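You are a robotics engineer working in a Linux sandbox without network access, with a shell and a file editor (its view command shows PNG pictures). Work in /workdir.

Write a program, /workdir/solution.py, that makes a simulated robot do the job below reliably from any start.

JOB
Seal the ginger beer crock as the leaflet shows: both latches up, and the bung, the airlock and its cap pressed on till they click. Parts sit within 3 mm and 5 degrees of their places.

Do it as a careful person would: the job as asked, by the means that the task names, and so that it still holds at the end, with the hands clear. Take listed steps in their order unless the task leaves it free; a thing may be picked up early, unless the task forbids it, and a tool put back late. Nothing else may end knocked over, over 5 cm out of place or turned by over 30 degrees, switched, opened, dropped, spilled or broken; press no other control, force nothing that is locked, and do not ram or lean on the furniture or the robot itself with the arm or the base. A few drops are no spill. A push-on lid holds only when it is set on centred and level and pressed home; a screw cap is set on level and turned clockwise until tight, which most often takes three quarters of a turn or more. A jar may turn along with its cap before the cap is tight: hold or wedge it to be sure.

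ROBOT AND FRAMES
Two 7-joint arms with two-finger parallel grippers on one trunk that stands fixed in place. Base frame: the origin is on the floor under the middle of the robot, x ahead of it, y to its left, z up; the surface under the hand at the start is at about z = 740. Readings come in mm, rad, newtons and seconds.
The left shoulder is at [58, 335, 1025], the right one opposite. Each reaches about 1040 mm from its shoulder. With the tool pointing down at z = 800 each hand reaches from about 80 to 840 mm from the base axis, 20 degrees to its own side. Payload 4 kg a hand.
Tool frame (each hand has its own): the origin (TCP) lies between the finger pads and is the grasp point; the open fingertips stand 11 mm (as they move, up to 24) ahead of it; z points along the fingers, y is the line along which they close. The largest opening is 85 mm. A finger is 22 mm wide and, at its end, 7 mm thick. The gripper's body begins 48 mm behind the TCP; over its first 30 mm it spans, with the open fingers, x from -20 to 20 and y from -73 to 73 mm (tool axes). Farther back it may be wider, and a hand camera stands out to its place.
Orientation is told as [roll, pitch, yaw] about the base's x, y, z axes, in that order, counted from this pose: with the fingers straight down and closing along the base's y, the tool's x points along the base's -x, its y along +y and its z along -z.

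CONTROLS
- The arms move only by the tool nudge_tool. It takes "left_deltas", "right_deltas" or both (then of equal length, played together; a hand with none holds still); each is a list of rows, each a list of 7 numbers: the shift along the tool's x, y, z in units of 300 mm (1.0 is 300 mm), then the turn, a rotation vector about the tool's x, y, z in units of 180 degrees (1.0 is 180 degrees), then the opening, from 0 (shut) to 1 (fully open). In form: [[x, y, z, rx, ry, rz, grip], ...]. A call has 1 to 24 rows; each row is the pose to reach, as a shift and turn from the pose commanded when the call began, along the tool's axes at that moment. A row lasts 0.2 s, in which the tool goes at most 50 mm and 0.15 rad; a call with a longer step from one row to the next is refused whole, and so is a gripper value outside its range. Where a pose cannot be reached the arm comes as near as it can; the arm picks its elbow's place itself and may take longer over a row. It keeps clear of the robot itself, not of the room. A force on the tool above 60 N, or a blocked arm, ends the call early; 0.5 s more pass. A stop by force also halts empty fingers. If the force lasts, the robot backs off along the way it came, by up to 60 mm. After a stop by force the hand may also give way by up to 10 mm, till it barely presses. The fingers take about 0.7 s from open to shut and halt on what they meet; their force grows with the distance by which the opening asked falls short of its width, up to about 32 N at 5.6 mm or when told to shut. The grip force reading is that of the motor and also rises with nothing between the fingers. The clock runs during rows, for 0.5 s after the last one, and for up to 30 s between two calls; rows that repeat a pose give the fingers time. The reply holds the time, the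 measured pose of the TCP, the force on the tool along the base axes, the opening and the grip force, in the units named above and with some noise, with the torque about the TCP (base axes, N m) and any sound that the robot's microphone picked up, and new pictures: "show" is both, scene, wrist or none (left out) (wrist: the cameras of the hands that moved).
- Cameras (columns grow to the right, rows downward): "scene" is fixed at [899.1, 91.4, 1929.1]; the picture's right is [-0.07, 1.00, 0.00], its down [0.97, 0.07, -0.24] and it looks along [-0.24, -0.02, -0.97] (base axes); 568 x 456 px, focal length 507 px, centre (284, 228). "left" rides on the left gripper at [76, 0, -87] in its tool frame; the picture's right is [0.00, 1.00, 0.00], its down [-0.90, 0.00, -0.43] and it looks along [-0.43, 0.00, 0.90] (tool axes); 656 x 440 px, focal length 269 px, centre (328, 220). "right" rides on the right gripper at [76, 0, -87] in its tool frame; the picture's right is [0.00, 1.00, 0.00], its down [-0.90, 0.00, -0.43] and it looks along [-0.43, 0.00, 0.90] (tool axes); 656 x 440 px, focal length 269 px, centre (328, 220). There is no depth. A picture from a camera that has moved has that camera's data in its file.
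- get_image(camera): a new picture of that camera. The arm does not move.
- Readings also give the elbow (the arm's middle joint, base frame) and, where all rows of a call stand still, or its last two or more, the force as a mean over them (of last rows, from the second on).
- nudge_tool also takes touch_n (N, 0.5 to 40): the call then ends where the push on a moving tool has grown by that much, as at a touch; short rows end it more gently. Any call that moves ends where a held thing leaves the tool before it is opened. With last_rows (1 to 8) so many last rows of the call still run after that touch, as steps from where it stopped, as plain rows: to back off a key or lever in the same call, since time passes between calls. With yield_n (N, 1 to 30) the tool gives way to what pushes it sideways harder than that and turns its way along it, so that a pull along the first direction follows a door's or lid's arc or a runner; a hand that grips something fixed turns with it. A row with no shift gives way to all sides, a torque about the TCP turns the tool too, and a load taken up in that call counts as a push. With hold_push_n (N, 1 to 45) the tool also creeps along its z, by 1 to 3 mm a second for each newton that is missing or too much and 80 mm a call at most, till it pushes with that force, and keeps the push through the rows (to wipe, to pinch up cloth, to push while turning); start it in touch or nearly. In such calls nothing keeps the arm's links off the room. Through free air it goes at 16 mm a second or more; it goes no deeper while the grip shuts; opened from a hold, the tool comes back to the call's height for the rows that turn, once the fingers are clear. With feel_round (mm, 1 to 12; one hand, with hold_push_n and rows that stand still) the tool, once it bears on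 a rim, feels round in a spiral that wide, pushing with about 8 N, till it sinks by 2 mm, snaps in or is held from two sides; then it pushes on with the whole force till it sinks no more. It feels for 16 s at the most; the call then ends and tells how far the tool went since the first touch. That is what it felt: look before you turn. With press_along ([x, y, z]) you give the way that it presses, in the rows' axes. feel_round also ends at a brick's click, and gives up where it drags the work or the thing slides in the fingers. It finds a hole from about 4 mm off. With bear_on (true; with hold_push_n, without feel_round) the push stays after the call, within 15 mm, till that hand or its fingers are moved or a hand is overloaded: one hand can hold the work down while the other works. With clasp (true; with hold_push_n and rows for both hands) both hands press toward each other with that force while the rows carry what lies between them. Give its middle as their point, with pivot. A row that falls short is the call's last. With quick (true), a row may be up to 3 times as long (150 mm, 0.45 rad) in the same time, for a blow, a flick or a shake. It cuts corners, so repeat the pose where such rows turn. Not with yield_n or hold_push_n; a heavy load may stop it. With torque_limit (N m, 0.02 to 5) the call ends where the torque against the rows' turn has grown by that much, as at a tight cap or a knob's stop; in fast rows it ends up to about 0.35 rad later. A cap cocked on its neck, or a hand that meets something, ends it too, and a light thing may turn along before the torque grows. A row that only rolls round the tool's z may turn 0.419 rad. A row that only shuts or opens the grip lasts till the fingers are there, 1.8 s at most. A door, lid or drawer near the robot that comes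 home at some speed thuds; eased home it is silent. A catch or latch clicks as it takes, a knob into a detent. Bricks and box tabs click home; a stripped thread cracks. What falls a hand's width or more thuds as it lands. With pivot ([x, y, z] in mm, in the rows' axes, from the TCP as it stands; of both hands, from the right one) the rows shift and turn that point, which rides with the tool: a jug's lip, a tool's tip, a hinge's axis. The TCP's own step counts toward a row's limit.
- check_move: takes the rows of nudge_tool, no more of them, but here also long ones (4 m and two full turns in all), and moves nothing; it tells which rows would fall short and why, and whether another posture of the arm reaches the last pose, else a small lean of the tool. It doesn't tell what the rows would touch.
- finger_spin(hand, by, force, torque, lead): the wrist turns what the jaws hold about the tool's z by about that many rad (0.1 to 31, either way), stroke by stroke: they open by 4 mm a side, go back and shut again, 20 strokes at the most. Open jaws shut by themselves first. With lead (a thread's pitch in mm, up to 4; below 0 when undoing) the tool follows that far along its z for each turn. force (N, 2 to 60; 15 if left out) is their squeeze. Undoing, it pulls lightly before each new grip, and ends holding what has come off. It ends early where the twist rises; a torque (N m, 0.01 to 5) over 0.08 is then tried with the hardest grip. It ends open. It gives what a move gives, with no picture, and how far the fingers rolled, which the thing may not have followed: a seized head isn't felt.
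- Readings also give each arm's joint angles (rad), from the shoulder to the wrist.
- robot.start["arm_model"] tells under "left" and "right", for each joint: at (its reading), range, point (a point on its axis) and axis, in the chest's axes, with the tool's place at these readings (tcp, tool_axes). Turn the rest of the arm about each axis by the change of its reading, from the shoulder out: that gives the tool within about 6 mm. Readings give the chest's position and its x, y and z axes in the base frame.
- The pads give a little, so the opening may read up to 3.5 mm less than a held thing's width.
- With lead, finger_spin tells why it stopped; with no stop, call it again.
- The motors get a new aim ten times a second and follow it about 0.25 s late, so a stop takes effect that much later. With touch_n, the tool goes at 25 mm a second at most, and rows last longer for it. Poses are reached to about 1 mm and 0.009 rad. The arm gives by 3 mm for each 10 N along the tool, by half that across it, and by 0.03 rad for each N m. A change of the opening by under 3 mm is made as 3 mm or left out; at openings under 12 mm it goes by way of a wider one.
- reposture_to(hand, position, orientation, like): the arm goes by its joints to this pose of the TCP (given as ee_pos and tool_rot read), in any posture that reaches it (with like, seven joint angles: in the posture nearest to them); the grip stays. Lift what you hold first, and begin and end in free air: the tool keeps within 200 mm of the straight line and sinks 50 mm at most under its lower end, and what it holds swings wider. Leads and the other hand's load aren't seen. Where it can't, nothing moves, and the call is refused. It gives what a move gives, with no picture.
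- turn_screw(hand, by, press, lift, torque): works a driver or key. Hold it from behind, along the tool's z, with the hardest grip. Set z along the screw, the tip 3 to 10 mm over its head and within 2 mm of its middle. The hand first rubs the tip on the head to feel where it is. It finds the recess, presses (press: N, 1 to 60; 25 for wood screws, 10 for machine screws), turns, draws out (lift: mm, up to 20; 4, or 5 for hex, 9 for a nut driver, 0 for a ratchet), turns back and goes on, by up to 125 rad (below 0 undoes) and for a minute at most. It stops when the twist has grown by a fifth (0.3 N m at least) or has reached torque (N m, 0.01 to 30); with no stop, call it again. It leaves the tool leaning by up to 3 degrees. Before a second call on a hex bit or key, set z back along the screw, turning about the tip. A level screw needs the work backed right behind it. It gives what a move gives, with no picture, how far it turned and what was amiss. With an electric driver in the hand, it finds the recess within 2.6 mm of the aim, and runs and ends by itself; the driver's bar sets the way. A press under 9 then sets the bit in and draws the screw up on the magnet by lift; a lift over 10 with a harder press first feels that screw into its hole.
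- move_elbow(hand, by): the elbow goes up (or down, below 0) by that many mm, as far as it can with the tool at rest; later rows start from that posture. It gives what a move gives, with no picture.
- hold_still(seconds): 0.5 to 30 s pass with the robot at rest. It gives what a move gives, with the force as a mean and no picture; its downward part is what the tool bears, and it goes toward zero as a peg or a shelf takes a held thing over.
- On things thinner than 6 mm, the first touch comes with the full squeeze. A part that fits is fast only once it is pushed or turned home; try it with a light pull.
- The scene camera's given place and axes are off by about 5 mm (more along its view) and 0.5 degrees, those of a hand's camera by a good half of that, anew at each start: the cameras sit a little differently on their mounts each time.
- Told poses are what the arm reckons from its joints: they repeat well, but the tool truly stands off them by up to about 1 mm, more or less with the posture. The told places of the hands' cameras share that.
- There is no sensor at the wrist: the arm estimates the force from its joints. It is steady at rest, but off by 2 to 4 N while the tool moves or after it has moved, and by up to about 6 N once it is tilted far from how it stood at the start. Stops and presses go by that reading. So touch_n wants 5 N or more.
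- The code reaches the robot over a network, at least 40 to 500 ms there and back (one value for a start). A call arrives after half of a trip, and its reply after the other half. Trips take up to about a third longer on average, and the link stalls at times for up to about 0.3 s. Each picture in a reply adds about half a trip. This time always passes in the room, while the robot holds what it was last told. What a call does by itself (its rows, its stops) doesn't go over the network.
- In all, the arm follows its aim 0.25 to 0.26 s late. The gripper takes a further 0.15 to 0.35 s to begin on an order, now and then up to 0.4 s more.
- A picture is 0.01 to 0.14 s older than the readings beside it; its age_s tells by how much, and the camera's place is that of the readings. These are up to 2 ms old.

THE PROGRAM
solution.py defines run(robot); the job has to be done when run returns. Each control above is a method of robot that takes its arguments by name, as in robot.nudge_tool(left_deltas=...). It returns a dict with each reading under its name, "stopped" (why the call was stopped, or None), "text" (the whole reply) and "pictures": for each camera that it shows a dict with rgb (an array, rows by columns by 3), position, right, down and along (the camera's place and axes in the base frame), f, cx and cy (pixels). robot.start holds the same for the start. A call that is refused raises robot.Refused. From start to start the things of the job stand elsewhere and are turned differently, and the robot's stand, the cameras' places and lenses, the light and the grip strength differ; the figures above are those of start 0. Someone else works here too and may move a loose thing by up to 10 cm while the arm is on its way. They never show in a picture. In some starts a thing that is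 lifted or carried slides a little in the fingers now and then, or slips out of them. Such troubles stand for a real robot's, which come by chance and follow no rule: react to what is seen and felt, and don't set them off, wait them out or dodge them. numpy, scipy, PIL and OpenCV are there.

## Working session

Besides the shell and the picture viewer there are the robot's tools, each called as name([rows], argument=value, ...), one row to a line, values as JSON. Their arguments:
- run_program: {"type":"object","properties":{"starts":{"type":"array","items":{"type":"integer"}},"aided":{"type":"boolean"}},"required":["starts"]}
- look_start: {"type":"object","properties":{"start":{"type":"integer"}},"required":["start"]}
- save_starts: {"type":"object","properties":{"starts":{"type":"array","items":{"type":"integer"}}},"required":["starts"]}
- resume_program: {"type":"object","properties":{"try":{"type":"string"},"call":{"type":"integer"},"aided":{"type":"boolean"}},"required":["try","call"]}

Start 0 reads:
t: 0.0
left_ee_pos: [493.1, 229.8, 1032.7]
left_tool_rot: [0.0, -0.001, 0.002]
left_force: [0.0, 0.0, 0.0]
left_wrist_torque: [0.0, 0.0, 0.0]
left_gripper_width: 85.1
left_finger_force: 0.1
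left_joint angles: [-0.476, 0.625, -1.241, 1.461, 0.59, 1.471, 2.382]
left_elbow: [268.8, 448.9, 1370.0]
right_ee_pos: [426.4, -171.9, 1079.9]
right_tool_rot: [0.0, 0.0, 0.002]
right_force: [0.0, 0.0, 0.0]
right_wrist_torque: [0.0, 0.0, 0.0]
right_gripper_width: 85.1
right_finger_force: 0.0
right_joint angles: [-0.182, 0.298, -0.798, 1.489, 0.215, 1.443, 2.522]
right_elbow: [176.9, -359.1, 1428.0]
chest position: [-0.0, 0.1, 1025.0]
chest axes: [[1.0, 0.0004, 0.0], [-0.0004, 1.0, 0.0], [0.0, 0.0, 1.0]]
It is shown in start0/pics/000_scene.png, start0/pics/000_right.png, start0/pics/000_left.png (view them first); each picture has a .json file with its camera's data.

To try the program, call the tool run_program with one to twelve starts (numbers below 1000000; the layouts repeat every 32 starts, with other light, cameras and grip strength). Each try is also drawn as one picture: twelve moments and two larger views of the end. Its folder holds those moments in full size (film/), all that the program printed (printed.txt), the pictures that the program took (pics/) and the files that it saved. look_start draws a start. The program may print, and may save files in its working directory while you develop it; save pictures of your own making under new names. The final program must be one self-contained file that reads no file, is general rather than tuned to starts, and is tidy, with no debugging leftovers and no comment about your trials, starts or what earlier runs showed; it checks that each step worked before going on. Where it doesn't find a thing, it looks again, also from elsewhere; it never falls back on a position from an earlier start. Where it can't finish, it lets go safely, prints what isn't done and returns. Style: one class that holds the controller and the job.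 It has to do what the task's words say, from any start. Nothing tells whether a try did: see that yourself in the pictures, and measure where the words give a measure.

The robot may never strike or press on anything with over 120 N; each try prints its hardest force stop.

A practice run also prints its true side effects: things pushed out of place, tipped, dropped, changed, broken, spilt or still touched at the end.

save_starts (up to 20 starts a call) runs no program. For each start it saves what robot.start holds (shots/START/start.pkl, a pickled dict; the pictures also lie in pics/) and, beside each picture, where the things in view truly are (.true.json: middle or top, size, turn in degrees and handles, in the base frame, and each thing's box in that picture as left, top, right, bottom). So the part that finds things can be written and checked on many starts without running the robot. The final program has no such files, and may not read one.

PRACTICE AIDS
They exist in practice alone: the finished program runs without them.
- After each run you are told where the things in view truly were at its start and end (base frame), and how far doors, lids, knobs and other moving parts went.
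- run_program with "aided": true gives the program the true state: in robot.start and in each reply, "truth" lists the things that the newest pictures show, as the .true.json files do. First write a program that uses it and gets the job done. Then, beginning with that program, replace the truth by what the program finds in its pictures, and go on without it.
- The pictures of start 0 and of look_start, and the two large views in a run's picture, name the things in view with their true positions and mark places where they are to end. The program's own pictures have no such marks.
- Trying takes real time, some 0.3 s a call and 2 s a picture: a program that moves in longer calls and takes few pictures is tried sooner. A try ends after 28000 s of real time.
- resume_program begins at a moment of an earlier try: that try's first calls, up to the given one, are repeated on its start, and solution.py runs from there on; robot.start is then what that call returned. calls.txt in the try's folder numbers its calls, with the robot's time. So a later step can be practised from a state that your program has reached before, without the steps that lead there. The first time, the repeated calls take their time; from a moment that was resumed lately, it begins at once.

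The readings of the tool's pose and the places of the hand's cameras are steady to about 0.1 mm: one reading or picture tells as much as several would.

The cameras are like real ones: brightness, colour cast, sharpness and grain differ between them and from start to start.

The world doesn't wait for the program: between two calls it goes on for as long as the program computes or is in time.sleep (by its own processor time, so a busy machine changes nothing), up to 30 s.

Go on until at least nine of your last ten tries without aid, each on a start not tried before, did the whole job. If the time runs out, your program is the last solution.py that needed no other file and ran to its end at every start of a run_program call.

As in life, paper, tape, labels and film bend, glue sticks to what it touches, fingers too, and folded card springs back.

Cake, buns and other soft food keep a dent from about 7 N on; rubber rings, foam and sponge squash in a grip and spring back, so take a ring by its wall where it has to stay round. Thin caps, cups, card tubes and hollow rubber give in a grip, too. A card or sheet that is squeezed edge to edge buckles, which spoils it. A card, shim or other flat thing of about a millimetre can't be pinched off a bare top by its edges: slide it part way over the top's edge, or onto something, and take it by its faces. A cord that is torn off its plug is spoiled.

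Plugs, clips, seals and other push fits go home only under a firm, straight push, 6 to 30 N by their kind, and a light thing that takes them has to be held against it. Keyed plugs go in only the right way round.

```bash
cd /workdir; ls -laR . | head -50; cat start0/pics/*.json; python3 -V; nproc; free -g
```

```text
.:
total 16
drwxr-xr-x  4 agent agent 4096 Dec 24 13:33 .
drwxr-xr-x 22 root  root  4096 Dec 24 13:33 ..
drwxr-xr-x  2 agent agent 4096 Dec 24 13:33 pics
drwxr-xr-x  3 agent agent 4096 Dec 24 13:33 start0

./pics:
total 8
drwxr-xr-x 2 agent agent 4096 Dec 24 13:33 .
drwxr-xr-x 4 agent agent 4096 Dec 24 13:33 ..

./start0:
total 12
drwxr-xr-x 3 agent agent 4096 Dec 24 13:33 .
drwxr-xr-x 4 agent agent 4096 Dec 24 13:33 ..
drwxr-xr-x 2 agent agent 4096 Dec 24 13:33 pics

./start0/pics:
total 1124
drwxr-xr-x 2 agent agent   4096 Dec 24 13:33 .
drwxr-xr-x 3 agent agent   4096 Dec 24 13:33 ..
-rw-r--r-- 1 agent agent    192 Jan  1  1970 000_left.json
-rw-r--r-- 1 agent agent 373329 Jan  1  1970 000_left.png
-rw-r--r-- 1 agent agent    192 Jan  1  1970 000_right.json
-rw-r--r-- 1 agent agent 371267 Jan  1  1970 000_right.png
-rw-r--r-- 1 agent agent    194 Jan  1  1970 000_scene.json
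-rw-r--r-- 1 agent agent 379650 Jan  1  1970 000_scene.png
{"position": [417.3, 230.5, 1119.7], "right": [-0.0013, 1.0, 0.0003], "down": [0.9017, 0.0011, 0.4323], "along": [0.4323, 0.001, -0.9017], "f": 268.6, "cx": 328.0, "cy": 220.0, "age_s": 0.037}{"position": [350.1, -172.8, 1166.5], "right": [-0.0015, 1.0, 0.0001], "down": [0.902, 0.0013, 0.4316], "along": [0.4316, 0.0007, -0.902], "f": 268.6, "cx": 328.0, "cy": 220.0, "age_s": 0.047}{"position": [899.1, 91.4, 1929.1], "right": [-0.0749, 0.9972, 0.0], "down": [0.9683, 0.0727, -0.2391], "along": [-0.2384, -0.0179, -0.971], "f": 507.3, "cx": 284.0, "cy": 228.0, "age_s": 0.066}Python 3.13.15
2
               total        used        free      shared  buff/cache   available
Mem:               3           0           3           0           0           3
Swap:              0           0           0
```

View /workdir/start0/pics/000_scene.png

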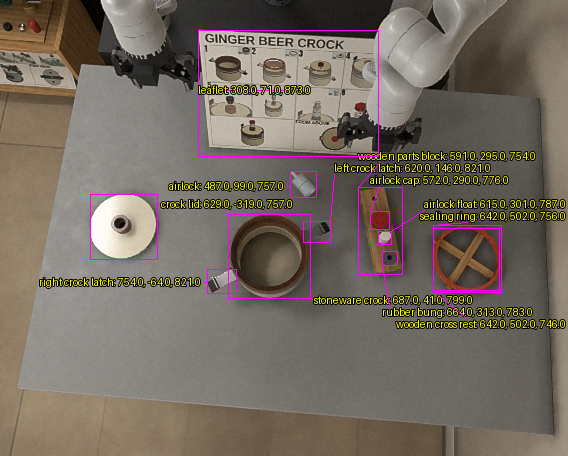

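View /workdir/start0/pics/000_left.png

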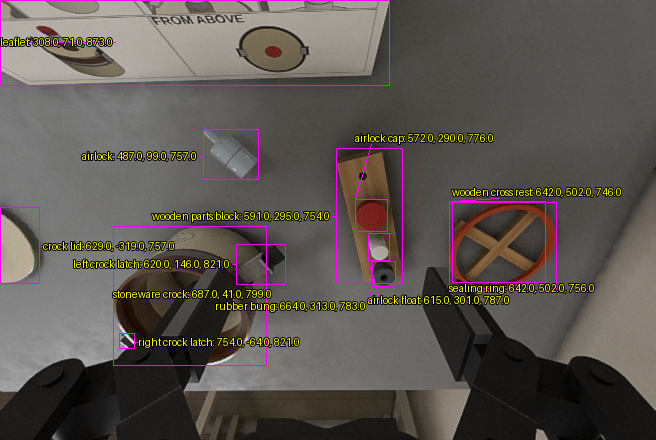

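View /workdir/start0/pics/000_right.png

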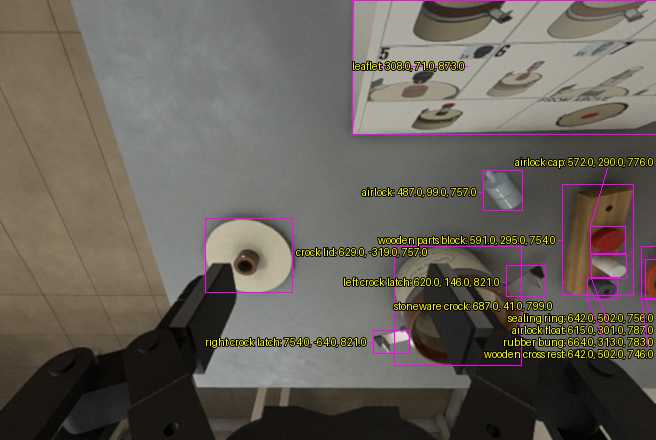

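save_starts(starts=[0,1,2,3,4,5,6,7,8,9,10,11,12,13,14,15])

```text
shots/0: start.pkl, pics/000_scene.true.json, pics/000_right.true.json, pics/000_left.true.json
shots/1: start.pkl, pics/000_scene.true.json, pics/000_right.true.json, pics/000_left.true.json
shots/2: start.pkl, pics/000_scene.true.json, pics/000_right.true.json, pics/000_left.true.json
shots/3: start.pkl, pics/000_scene.true.json, pics/000_right.true.json, pics/000_left.true.json
shots/4: start.pkl, pics/000_scene.true.json, pics/000_right.true.json, pics/000_left.true.json
shots/5: start.pkl, pics/000_scene.true.json, pics/000_right.true.json, pics/000_left.true.json
shots/6: start.pkl, pics/000_scene.true.json, pics/000_right.true.json, pics/000_left.true.json
shots/7: start.pkl, pics/000_scene.true.json, pics/000_right.true.json, pics/000_left.true.json
shots/8: start.pkl, pics/000_scene.true.json, pics/000_right.true.json, pics/000_left.true.json
shots/9: start.pkl, pics/000_scene.true.json, pics/000_right.true.json, pics/000_left.true.json
shots/10: start.pkl, pics/000_scene.true.json, pics/000_right.true.json, pics/000_left.true.json
shots/11: start.pkl, pics/000_scene.true.json, pics/000_right.true.json, pics/000_left.true.json
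shots/12: start.pkl, pics/000_scene.true.json, pics/000_right.true.json, pics/000_left.true.json
shots/13: start.pkl, pics/000_scene.true.json, pics/000_right.true.json, pics/000_left.true.json
shots/14: start.pkl, pics/000_scene.true.json, pics/000_right.true.json, pics/000_left.true.json
shots/15: start.pkl, pics/000_scene.true.json, pics/000_right.true.json, pics/000_left.true.json
```

```bash
cd /workdir; ls -R shots | head -30; ls pics | head; cat shots/0/pics/*scene.true.json 2>/dev/null
```

```text
shots:
0
1
10
11
12
13
14
15
2
3
4
5
6
7
8
9

shots/0:
pics
start.pkl

shots/0/pics:
000_left.json
000_left.png
000_left.true.json
000_right.json
000_right.png
000_right.true.json
000_scene.json
{"time_s": 0.0, "things": [{"name": "stoneware crock", "centre": [687.0, 41.0, 799.0], "size": [190.0, 172.0, 118.0], "yaw": -57.0, "tilt": 0, "foot_top_z": [740.0, 858.0], "box": [228, 214, 310, 298]}, {"name": "sealing ring", "centre": [642.0, 502.0, 756.0], "size": [159.0, 159.0, 8.0], "yaw": 60.0, "tilt": 0, "foot_top_z": [752.0, 760.0], "box": [433, 225, 501, 292]}, {"name": "crock lid", "centre": [629.0, -319.0, 757.0], "size": [159.0, 159.0, 34.0], "yaw": 106.0, "tilt": 0, "foot_top_z": [740.0, 774.0], "box": [90, 194, 157, 259]}, {"name": "airlock float", "centre": [615.0, 301.0, 787.0], "size": [23.0, 23.0, 37.0], "yaw": 104.0, "tilt": 0, "foot_top_z": [769.0, 806.0], "box": [378, 231, 391, 244]}, {"name": "rubber bung", "centre": [664.0, 313.0, 783.0], "size": [32.0, 30.0, 28.0], "yaw": 104.0, "tilt": 0, "foot_top_z": [769.0, 797.0], "box": [382, 251, 397, 265]}, {"name": "airlock", "centre": [487.0, 99.0, 757.0], "size": [35.0, 35.0, 72.0], "yaw": 45.0, "tilt": 90, "foot_top_z": [740.0, 775.0], "box": [290, 171, 316, 197]}, {"name": "airlock cap", "centre": [572.0,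 290.0, 776.0], "size": [42.0, 42.0, 15.0], "yaw": 104.0, "tilt": 0, "foot_top_z": [769.0, 784.0], "box": [370, 211, 389, 229]}, {"name": "left crock latch", "centre": [620.0, 146.0, 821.0], "handles": [[612.0, 158.0, 816.0]], "moves": "turns", "axis": [-0.84, -0.54, 0.0], "pivot": [638.0, 117.0, 825.0], "now": 100.0, "shut_open": [0.0, 100.0], "box": [303, 221, 330, 242]}, {"name": "wooden parts block", "centre": [591.0, 295.0, 754.0], "size": [60.0, 200.0, 29.0], "yaw": 104.0, "tilt": 0, "foot_top_z": [740.0, 769.0], "box": [358, 187, 402, 274]}, {"name": "leaflet", "centre": [308.0, 71.0, 873.0], "size": [420.0, 193.0, 265.0], "yaw": 91.0, "tilt": 0, "foot_top_z": [740.0, 1005.0], "box": [198, 30, 378, 156]}, {"name": "wooden cross rest", "centre": [642.0, 502.0, 746.0], "size": [170.0, 170.0, 12.0], "yaw": 60.0, "tilt": 0, "foot_top_z": [740.0, 752.0], "box": [433, 228, 499, 290]}, {"name": "right crock latch", "centre": [754.0, -64.0, 821.0], "handles": [[762.0, -76.0, 816.0]], "moves": "turns", "axis": [0.84, 0.54, 0.0], "pivot": [736.0, -35.0, 825.0], "now": 100.0, "shut_open": [0.0, 100.0], "box": [207, 269, 236, 293]}]}
```

save_starts(starts=[16,17,18,19,20,21,22,23,24,25,26,27,28,29,30,31])

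```text
shots/16: start.pkl, pics/000_scene.true.json, pics/000_right.true.json, pics/000_left.true.json
shots/17: start.pkl, pics/000_scene.true.json, pics/000_right.true.json, pics/000_left.true.json
shots/18: start.pkl, pics/000_scene.true.json, pics/000_right.true.json, pics/000_left.true.json
shots/19: start.pkl, pics/000_scene.true.json, pics/000_right.true.json, pics/000_left.true.json
shots/20: start.pkl, pics/000_scene.true.json, pics/000_right.true.json, pics/000_left.true.json
shots/21: start.pkl, pics/000_scene.true.json, pics/000_right.true.json, pics/000_left.true.json
shots/22: start.pkl, pics/000_scene.true.json, pics/000_right.true.json, pics/000_left.true.json
shots/23: start.pkl, pics/000_scene.true.json, pics/000_right.true.json, pics/000_left.true.json
shots/24: start.pkl, pics/000_scene.true.json, pics/000_right.true.json, pics/000_left.true.json
shots/25: start.pkl, pics/000_scene.true.json, pics/000_right.true.json, pics/000_left.true.json
shots/26: start.pkl, pics/000_scene.true.json, pics/000_right.true.json, pics/000_left.true.json
shots/27: start.pkl, pics/000_scene.true.json, pics/000_right.true.json, pics/000_left.true.json
shots/28: start.pkl, pics/000_scene.true.json, pics/000_right.true.json, pics/000_left.true.json
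shots/29: start.pkl, pics/000_scene.true.json, pics/000_right.true.json, pics/000_left.true.json
shots/30: start.pkl, pics/000_scene.true.json, pics/000_right.true.json, pics/000_left.true.json
shots/31: start.pkl, pics/000_scene.true.json, pics/000_right.true.json, pics/000_left.true.json
```

```bash
cd /workdir; cat > t1.py <<'E'
import json,pickle,numpy as np
from PIL import Image
d=pickle.load(open('shots/0/start.pkl','rb'))
for k,v in d.items():
    if k!='pictures': print(k,':',v)
    else: print({c:list(p.keys()) for c,p in v.items()})
ims=[Image.open(f'shots/{i}/pics/000_scene.png') for i in range(12)]
print([i.size for i in ims])
W=Image.new('RGB',(568*4,456*3))
for i,im in enumerate(ims): W.paste(im,((i%4)*568,(i//4)*456))
W.save('m.png')
Image.open('shots/0/pics/000_scene.png').crop((190,20,390,170)).resize((1200,900),Image.LANCZOS).save('l.png')
E
python3 t1.py
```

```text
stopped : None
text : t: 0.0
left_ee_pos: [493.1, 229.8, 1032.7]
left_tool_rot: [0.0, -0.001, 0.002]
left_force: [0.0, 0.0, 0.0]
left_wrist_torque: [0.0, 0.0, 0.0]
left_gripper_width: 85.1
left_finger_force: 0.1
left_joint angles: [-0.476, 0.625, -1.241, 1.461, 0.59, 1.471, 2.382]
left_elbow: [268.8, 448.9, 1370.0]
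right_ee_pos: [426.4, -171.9, 1079.9]
right_tool_rot: [0.0, 0.0, 0.002]
right_force: [0.0, 0.0, 0.0]
right_wrist_torque: [0.0, 0.0, 0.0]
right_gripper_width: 85.1
right_finger_force: 0.0
right_joint angles: [-0.182, 0.298, -0.798, 1.489, 0.215, 1.443, 2.522]
right_elbow: [176.9, -359.1, 1428.0]
chest position: [-0.0, 0.1, 1025.0]
chest axes: [[1.0, 0.0004, 0.0], [-0.0004, 1.0, 0.0], [0.0, 0.0, 1.0]]
t : 0.0
left_ee_pos : [493.1, 229.8, 1032.7]
left_tool_rot : [0.0, -0.001, 0.002]
left_force : [0.0, 0.0, 0.0]
left_wrist_torque : [0.0, 0.0, 0.0]
left_gripper_width : 85.1
left_finger_force : 0.1
left_joint angles : [-0.476, 0.625, -1.241, 1.461, 0.59, 1.471, 2.382]
left_elbow : [268.8, 448.9, 1370.0]
right_ee_pos : [426.4, -171.9, 1079.9]
right_tool_rot : [0.0, 0.0, 0.002]
right_force : [0.0, 0.0, 0.0]
right_wrist_torque : [0.0, 0.0, 0.0]
right_gripper_width : 85.1
right_finger_force : 0.0
right_joint angles : [-0.182, 0.298, -0.798, 1.489, 0.215, 1.443, 2.522]
right_elbow : [176.9, -359.1, 1428.0]
chest position : [-0.0, 0.1, 1025.0]
chest axes : [[1.0, 0.0004, 0.0], [-0.0004, 1.0, 0.0], [0.0, 0.0, 1.0]]
{'scene': ['position', 'right', 'down', 'along', 'f', 'cx', 'cy', 'age_s', 'rgb'], 'right': ['position', 'right', 'down', 'along', 'f', 'cx', 'cy', 'age_s', 'rgb'], 'left': ['position', 'right', 'down', 'along', 'f', 'cx', 'cy', 'age_s', 'rgb']}
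arm_model : {'left': {'at': [-0.47735, 0.62396, -1.24023, 1.46014, 0.58922, 1.47079, 2.38168], 'range': [[-3.05433, 3.05433], [-2.19911, 2.19911], [-3.05433, 3.05433], [0.03491, 2.53073], [-3.05433, 3.05433], [-2.04204, 2.04204], [-3.05433, 3.05433]], 'point': [[60.0, 330.0, -128.4], [57.5, 334.8, 0.0], [163.8, 396.9, 170.7], [269.6, 449.3, 345.0], [416.6, 302.4, 327.9], [493.0, 229.7, 317.4], [493.0, 229.5, 150.0]], 'axis': [[0.0, 0.0, -1.0], [-0.4594, 0.8882, 0.0], [0.519, 0.2684, 0.8116], [0.5327, 0.641, -0.5526], [0.7218, -0.685, -0.0989], [0.6884, 0.7253, 0.0004], [0.0009, -0.0004, -1.0]], 'slides': [False, False, False, False, False, False, False], 'tcp': [493.1, 229.5, 7.9], 'tool_axes': [[-1.0, -0.0005, -0.0009], [-0.0005, 1.0, -0.0004], [0.0009, -0.0004, -1.0]]}, 'right': {'at': [-0.18186, 0.29932, -0.79779, 1.48964, 0.21485, 1.44286, 2.5213], 'range': [[-3.05433, 3.05433], [-2.19911, 2.19911], [-3.05433, 3.05433], [0.03491, 2.53073], [-3.05433, 3.05433], [-2.04204, 2.04204], [-3.05433, 3.05433]], 'point': [[60.0, -330.0, -128.4], [59.0, -335.3, 0.0], [118.9, -352.8, 201.0], [176.4, -358.8, 403.4], [341.1, -233.4, 378.1], [426.4, -172.1, 364.6], [426.3, -172.0, 197.1]], 'axis': [[0.0, 0.0, 1.0], [0.1808, 0.9835, 0.0], [-0.29, 0.0533, -0.9555], [-0.5464, 0.8105, 0.211], [-0.8067, -0.5771, 0.1277], [-0.5819, 0.8133, -0.0004], [-0.0001, 0.0004, 1.0]], 'slides': [False, False, False, False, False, False, False], 'tcp': [426.3, -172.1, 55.1], 'tool_axes': [[-1.0, -0.0007, -0.0001], [-0.0007, 1.0, -0.0004], [0.0001, -0.0004, -1.0]]}}
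[(568, 456), (568, 456), (568, 456), (568, 456), (568, 456), (568, 456), (568, 456), (568, 456), (568, 456), (568, 456), (568, 456), (568, 456)]
```

View /workdir/m.png

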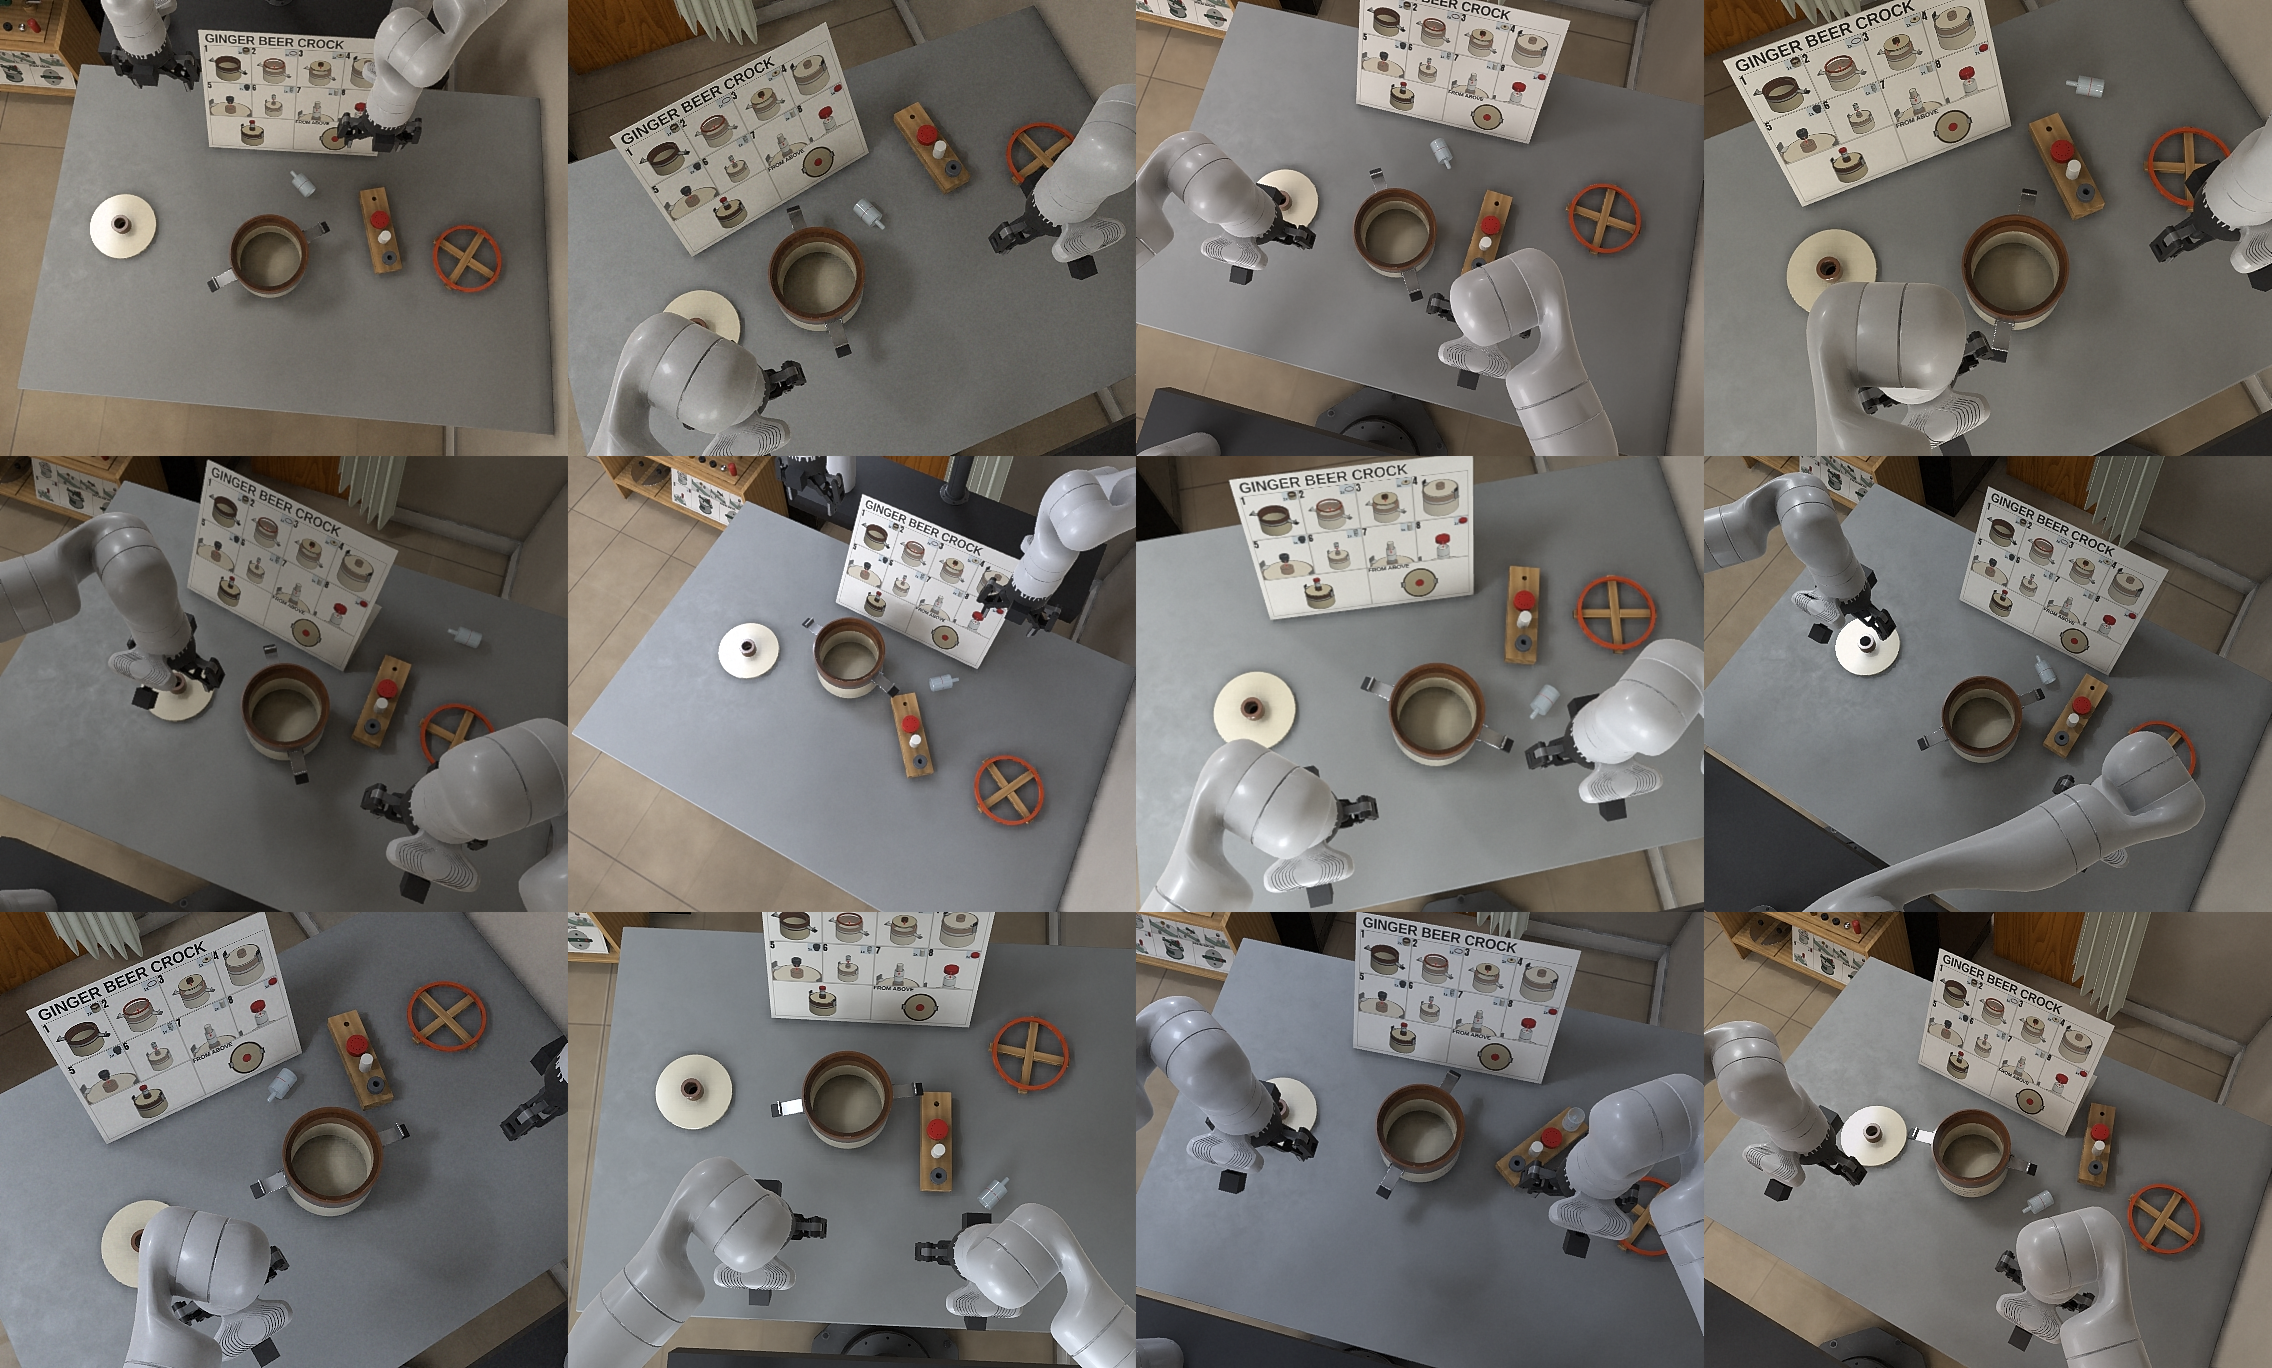

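View /workdir/l.png

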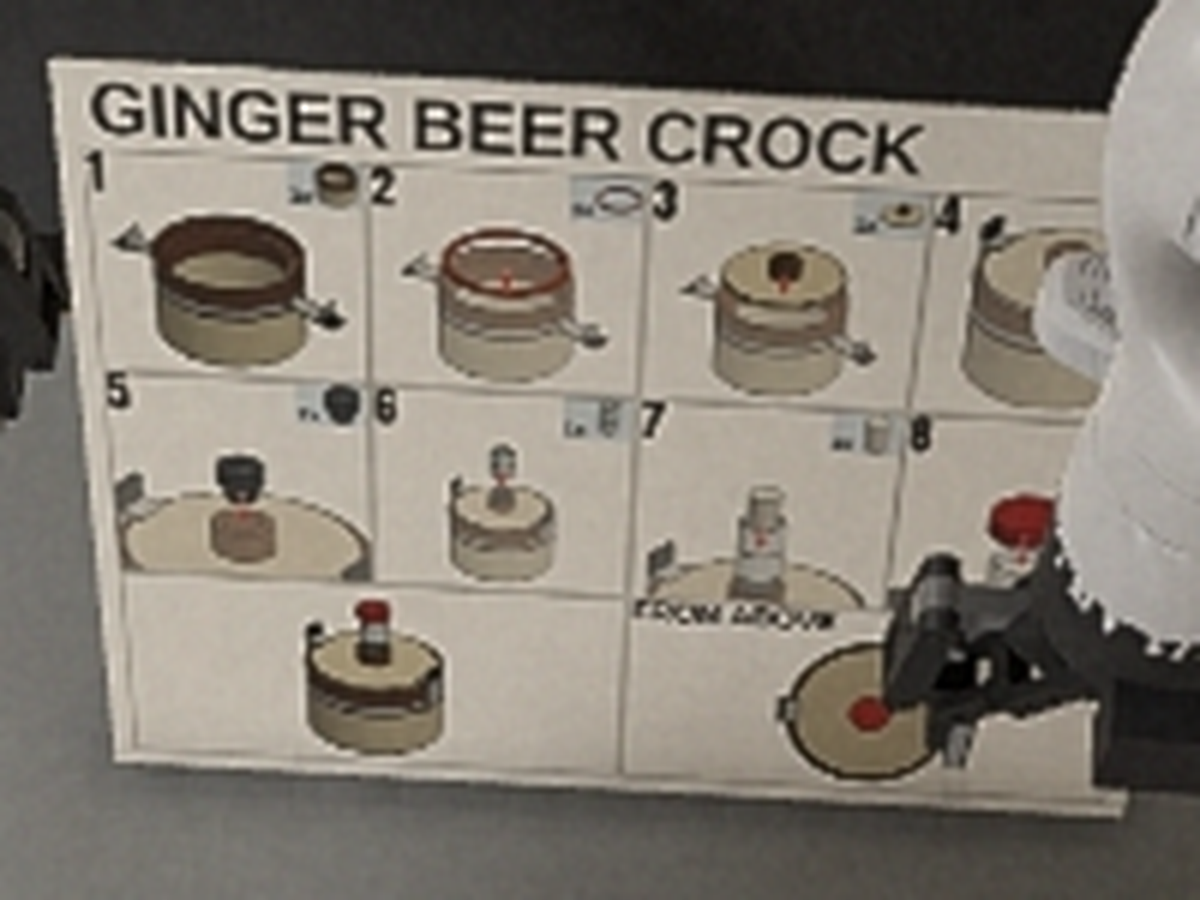

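```bash
cd /workdir; cat > t2.py <<'E'
import json,pickle,numpy as np,glob
from PIL import Image
def truth(i):
    T={}
    for f in glob.glob(f'shots/{i}/pics/*.true.json'):
        for t in json.load(open(f))['things']: T[t['name']]=t
    return T
if __name__=='__main__':
  names=set()
  for i in range(32):
    T=truth(i); names|=set(T)
    d=pickle.load(open(f'shots/{i}/start.pkl','rb'))
    s=f'{i:2d} '
    for n,k in [('stoneware crock','C'),('sealing ring','R'),('crock lid','L'),('wooden parts block','B'),('airlock','A'),('leaflet','F')]:
        t=T.get(n)
        s+=f"{k}({t['centre'][0]:.0f},{t['centre'][1]:.0f},{t['foot_top_z'][0]:.0f};{t['yaw']:.0f}{',t%d'%t['tilt'] if t['tilt'] else ''}) " if t else k+'? '
    print(s)
  print(names)
  for i in range(32):
    T=truth(i)
    d=pickle.load(open(f'shots/{i}/start.pkl','rb'))
    print(i,[ (T[n]['size'] if n in T else None) for n in ['stoneware crock','sealing ring','crock lid','airlock','airlock float','rubber bung','airlock cap','wooden parts block']].__repr__().replace('.0','').replace(', ',','), np.round(d['pictures']['scene']['position']), d['pictures']['scene']['f'], d['pictures']['left']['f'])
E
python3 t2.py
python3 - <<'E'
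from PIL import Image
ims=[Image.open(f'/workdir/shots/{i}/pics/000_scene.png') for i in range(12,32)]
W=Image.new('RGB',(568*4,456*5))
for i,im in enumerate(ims): W.paste(im,((i%4)*568,(i//4)*456))
W.resize((1818,1824),Image.LANCZOS).save('/workdir/m.png')
E
```

```text
 0 C(687,41,740;-57) R(642,502,752;60) L(629,-319,740;106) B(591,295,740;104) A(487,99,740;45,t90) F(308,71,740;91) 
 1 C(603,56,740;-2) R(687,-477,752;-74) L(609,299,740;-131) B(795,-267,740;-82) A(699,-92,740;22,t90) F? 
 2 C(599,51,740;33) R(761,-387,752;-96) L(619,324,740;-152) B(655,-141,740;-93) A(816,-2,740;39,t90) F? 
 3 C(544,28,740;144) R(602,-363,752;-118) L(696,312,740;-162) B(702,-154,740;-92) A(837,-264,740;-127,t90) F? 
 4 C(578,25,740;-146) R(665,-329,752;-99) L(570,271,740;168) B(692,-155,740;-94) A(906,-283,740;-92,t90) F(864,135,740;-100) 
 5 C(595,-16,740;-104) R(699,458,752;60) L(674,-275,740;-81) B(685,201,740;128) A(523,219,740;-50,t90) F(347,70,740;89) 
 6 C(589,12,740;55) R(741,-394,752;-101) L(680,353,740;-46) B? A(583,-198,740;-49,t90) F? 
 7 C(544,-173,740;144) R(691,-556,752;-104) L(577,176,740;-18) B(677,-348,740;-92) A(741,-227,740;-126,t90) F? 
 8 C(583,-132,740;82) R(737,-508,752;-82) L(637,222,740;169) B? A(773,-137,740;-67,t90) F? 
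 9 C(659,140,740;101) R(792,-237,752;-99) L(681,459,740;71) B(596,-43,740;-89) A(501,-164,740;137,t90) F? 
10 C(598,-37,740;-16) R(558,-514,752;-117) L(592,270,740;-138) B(648,-285,740;-128) A(707,-331,747;-128) F? 
11 C(672,-64,740;-80) R(751,-508,752;-100) L(624,179,740;-119) B? A(648,-242,740;-33,t90) F? 
12 C(654,-21,740;-74) R(851,-359,752;-97) L(674,320,740;-8) B(650,-205,740;-85) A(805,111,740;-103,t90) F? 
13 C(570,39,740;-92) R(767,-346,752;-94) L(580,283,740;-106) B(671,-140,740;-75) A(761,-12,740;170,t90) F? 
14 C(656,-120,740;-102) R(845,-485,752;-83) L(612,119,740;174) B(793,-318,740;-93) A(572,-293,740;-42,t90) F? 
15 C(511,-134,740;150) R(613,-493,752;-98) L(489,158,740;-175) B(585,-321,740;-81) A(681,-173,740;-176,t90) F? 
16 C(675,-19,740;109) R(838,-443,752;-84) L(639,241,740;9) B(654,-282,740;-94) A(588,-196,740;-1,t90) F? 
17 C(629,-55,740;8) R(576,-516,752;-83) L(623,211,740;115) B(538,-279,740;-109) A(753,-326,740;-38,t90) F? 
18 C(684,-71,740;-59) R(718,-429,752;-96) L(767,208,740;-128) B(764,-271,740;-89) A(508,-270,740;111,t90) F? 
19 C(536,-15,740;134) R(592,-474,752;-90) L(618,286,740;-51) B(607,-229,740;-93) A(716,-119,740;-68,t90) F? 
20 C(641,22,740;118) R(617,-408,752;-107) L(711,310,740;-76) B(679,-225,740;-85) A(820,-364,740;-3,t90) F? 
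21 C(621,16,740;-64) R(641,-346,752;-85) L(533,305,740;66) B(721,-182,740;-91) A(754,219,740;-35,t90) F? 
22 C(684,-146,740;163) R(729,-551,752;-89) L(508,87,740;172) B(635,-340,740;-90) A(514,-411,740;129,t90) F? 
23 C(505,-59,740;177) R(695,-392,752;-97) L(707,368,740;-128) B(660,-213,740;-90) A(434,-293,740;-132,t90) F? 
24 C(613,-69,740;72) R(790,-504,752;-86) L(586,165,740;-174) B(642,-273,740;-108) A(832,-224,740;-144,t90) F? 
25 C(652,-90,740;169) R(699,-455,752;-75) L(636,245,740;66) B? A(827,-83,740;-103,t90) F? 
26 C(563,-21,740;62) R(615,-402,752;-81) L(473,306,740;8) B(720,-219,740;-88) A(771,-324,740;-99,t90) F(838,61,740;-79) 
27 C(650,-111,740;-24) R(802,-524,752;-119) L(738,202,740;87) B(608,-313,740;-95) A(546,-480,740;49,t90) F? 
28 C(581,-111,740;-69) R(613,-482,752;-105) L(632,172,740;110) B(523,-310,740;-102) A(776,-472,740;-170,t90) F(857,-61,740;-93) 
29 C(609,-94,740;39) R(710,-539,752;-66) L(758,186,740;78) B? A(989,-408,740;-17,t90) F? 
30 C(617,21,740;123) R(695,-344,752;-88) L(732,312,740;25) B? A(815,62,740;76,t90) F? 
31 C(567,-65,740;-121) R(613,-446,752;-84) L(688,247,740;58) B(682,-285,740;-88) A(784,-7,740;5,t90) F? 
{'airlock', 'stoneware crock', 'left crock latch', 'rubber bung', 'airlock cap', 'wooden cross rest', 'right crock latch', 'wooden parts block', 'leaflet', 'sealing ring', 'airlock float', 'crock lid'}
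0 [[190,172,118],[159,159,8],[159,159,34],[35,35,72],[23,23,37],[32,30,28],[42,42,15],[60,200,29]] [ 899.   91. 1929.] 507.3 268.6
1 [[190,172,118],[159,159,8],[159,159,34],[35,35,72],[23,23,37],[32,30,28],[42,42,15],[60,200,29]] [ 315.  105. 1893.] 607.8 268.6
2 [[190,172,118],[159,159,8],[159,159,34],[35,35,72],[23,23,37],[32,30,28],[42,42,15],[60,200,29]] [ 366.  -66. 1903.] 531.5 268.6
3 [[190,172,118],[159,159,8],[159,159,34],[35,35,72],[23,23,37],[32,30,28],[42,42,15],[60,200,29]] [ 313.  179. 1824.] 626.4 268.6
4 [[190,172,118],[159,159,8],[159,159,34],[35,35,72],[23,23,37],[32,30,28],[42,42,15],[60,200,29]] [ 272.  -81. 1781.] 501.6 268.6
5 [[190,172,118],[159,159,8],[159,159,34],[35,35,72],[23,23,37],[32,30,28],[42,42,15],[60,200,29]] [ 993.  215. 1856.] 463.6 268.6
6 [[190,172,118],[159,159,8],[159,159,34],[35,35,72],[23,23,37],[32,30,28],[42,42,15],None] [ 338.   94. 1915.] 615.4 268.6
7 [[190,172,118],[159,159,8],[159,159,34],[35,35,72],[23,23,37],[32,30,28],[42,42,15],[60,200,29]] [ 289. -338. 1900.] 505.2 268.6
8 [[190,172,118],[159,159,8],[159,159,34],[35,35,72],[23,23,37],[32,30,28],[42,42,15],None] [ 343.  100. 1881.] 626.4 268.6
9 [[190,172,118],[159,159,8],[159,159,34],[35,35,72],[23,23,37],[32,30,28],[42,42,15],[60,200,29]] [ 369.  128. 1941.] 596.7 268.6
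10 [[190,172,118],[159,159,8],[159,159,34],[35,35,72],[23,23,37],[32,30,28],[42,42,15],[60,200,29]] [ 241. -129. 1883.] 568.7 268.6
11 [[190,172,118],[159,159,8],[159,159,34],[35,35,72],[23,23,37],[32,30,28],[42,42,15],None] [ 318. -291. 1854.] 499.4 268.6
12 [[190,172,118],[159,159,8],[159,159,34],[35,35,72],[23,23,37],[32,30,28],[42,42,15],[60,200,29]] [ 169.  252. 2189.] 626.4 268.6
13 [[190,172,118],[159,159,8],[159,159,34],[35,35,72],[23,23,37],[32,30,28],[42,42,15],[60,200,29]] [ 360.  145. 1870.] 609.2 268.6
14 [[190,172,118],[159,159,8],[159,159,34],[35,35,72],[23,23,37],[32,30,28],[42,42,15],[60,200,29]] [ 366. -136. 1865.] 621.2 268.6
15 [[190,172,118],[159,159,8],[159,159,34],[35,35,72],[23,23,37],[32,30,28],[42,42,15],[60,200,29]] [ 350. -106. 1865.] 528.7 268.6
16 [[190,172,118],[159,159,8],[159,159,34],[35,35,72],[23,23,37],[32,30,28],[42,42,15],[60,200,29]] [ 357.  -41. 1908.] 626.4 268.6
17 [[190,172,118],[159,159,8],[159,159,34],[35,35,72],[23,23,37],[32,30,28],[42,42,15],[60,200,29]] [ 127.   80. 2188.] 626.4 268.6
18 [[190,172,118],[159,159,8],[159,159,34],[35,35,72],[23,23,37],[32,30,28],[42,42,15],[60,200,29]] [ 459. -365. 1805.] 535.8 268.6
19 [[190,172,118],[159,159,8],[159,159,34],[35,35,72],[23,23,37],[32,30,28],[42,42,15],[60,200,29]] [ 238.  172. 1841.] 621.4 268.6
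20 [[190,172,118],[159,159,8],[159,159,34],[35,35,72],[23,23,37],[32,30,28],[42,42,15],[60,200,29]] [ 373. -221. 1852.] 604.2 268.6
21 [[190,172,118],[159,159,8],[159,159,34],[35,35,72],[23,23,37],[32,30,28],[42,42,15],[60,200,29]] [ 396.  -88. 1862.] 511.9 268.6
22 [[190,172,118],[159,159,8],[159,159,34],[35,35,72],[23,23,37],[32,30,28],[42,42,15],[60,200,29]] [ 366. -118. 1881.] 484.2 268.6
23 [[190,172,118],[159,159,8],[159,159,34],[35,35,72],[23,23,37],[32,30,28],[42,42,15],[60,200,29]] [ 214.  208. 1887.] 618.0 268.6
24 [[190,172,118],[159,159,8],[159,159,34],[35,35,72],[23,23,37],[32,30,28],[42,42,15],[60,200,29]] [ 323. -104. 1880.] 605.0 268.6
25 [[190,172,118],[159,159,8],[159,159,34],[35,35,72],[23,23,37],[32,30,28],[42,42,15],None] [ 305. -421. 1900.] 580.8 268.6
26 [[190,172,118],[159,159,8],[159,159,34],[35,35,72],[23,23,37],[32,30,28],[42,42,15],[60,200,29]] [ 294.  -18. 1886.] 569.6 268.6
27 [[190,172,118],[159,159,8],[159,159,34],[35,35,72],[23,23,37],[32,30,28],[42,42,15],[60,200,29]] [ 123.  111. 2212.] 626.4 268.6
28 [[190,172,118],[159,159,8],[159,159,34],[35,35,72],[23,23,37],[32,30,28],[42,42,15],[60,200,29]] [ 375.  755. 1208.] 614.8 268.6
29 [[190,172,118],[159,159,8],[159,159,34],[35,35,72],[23,23,37],[32,30,28],[42,42,15],None] [ 402. -491. 1905.] 545.7 268.6
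30 [[190,172,118],[159,159,8],[159,159,34],[35,35,72],[23,23,37],[32,30,28],[42,42,15],None] [ 368.   36. 2185.] 626.4 268.6
31 [[190,172,118],[159,159,8],[159,159,34],[35,35,72],[23,23,37],[32,30,28],[42,42,15],[60,200,29]] [ 407.  137. 1846.] 546.0 268.6
```

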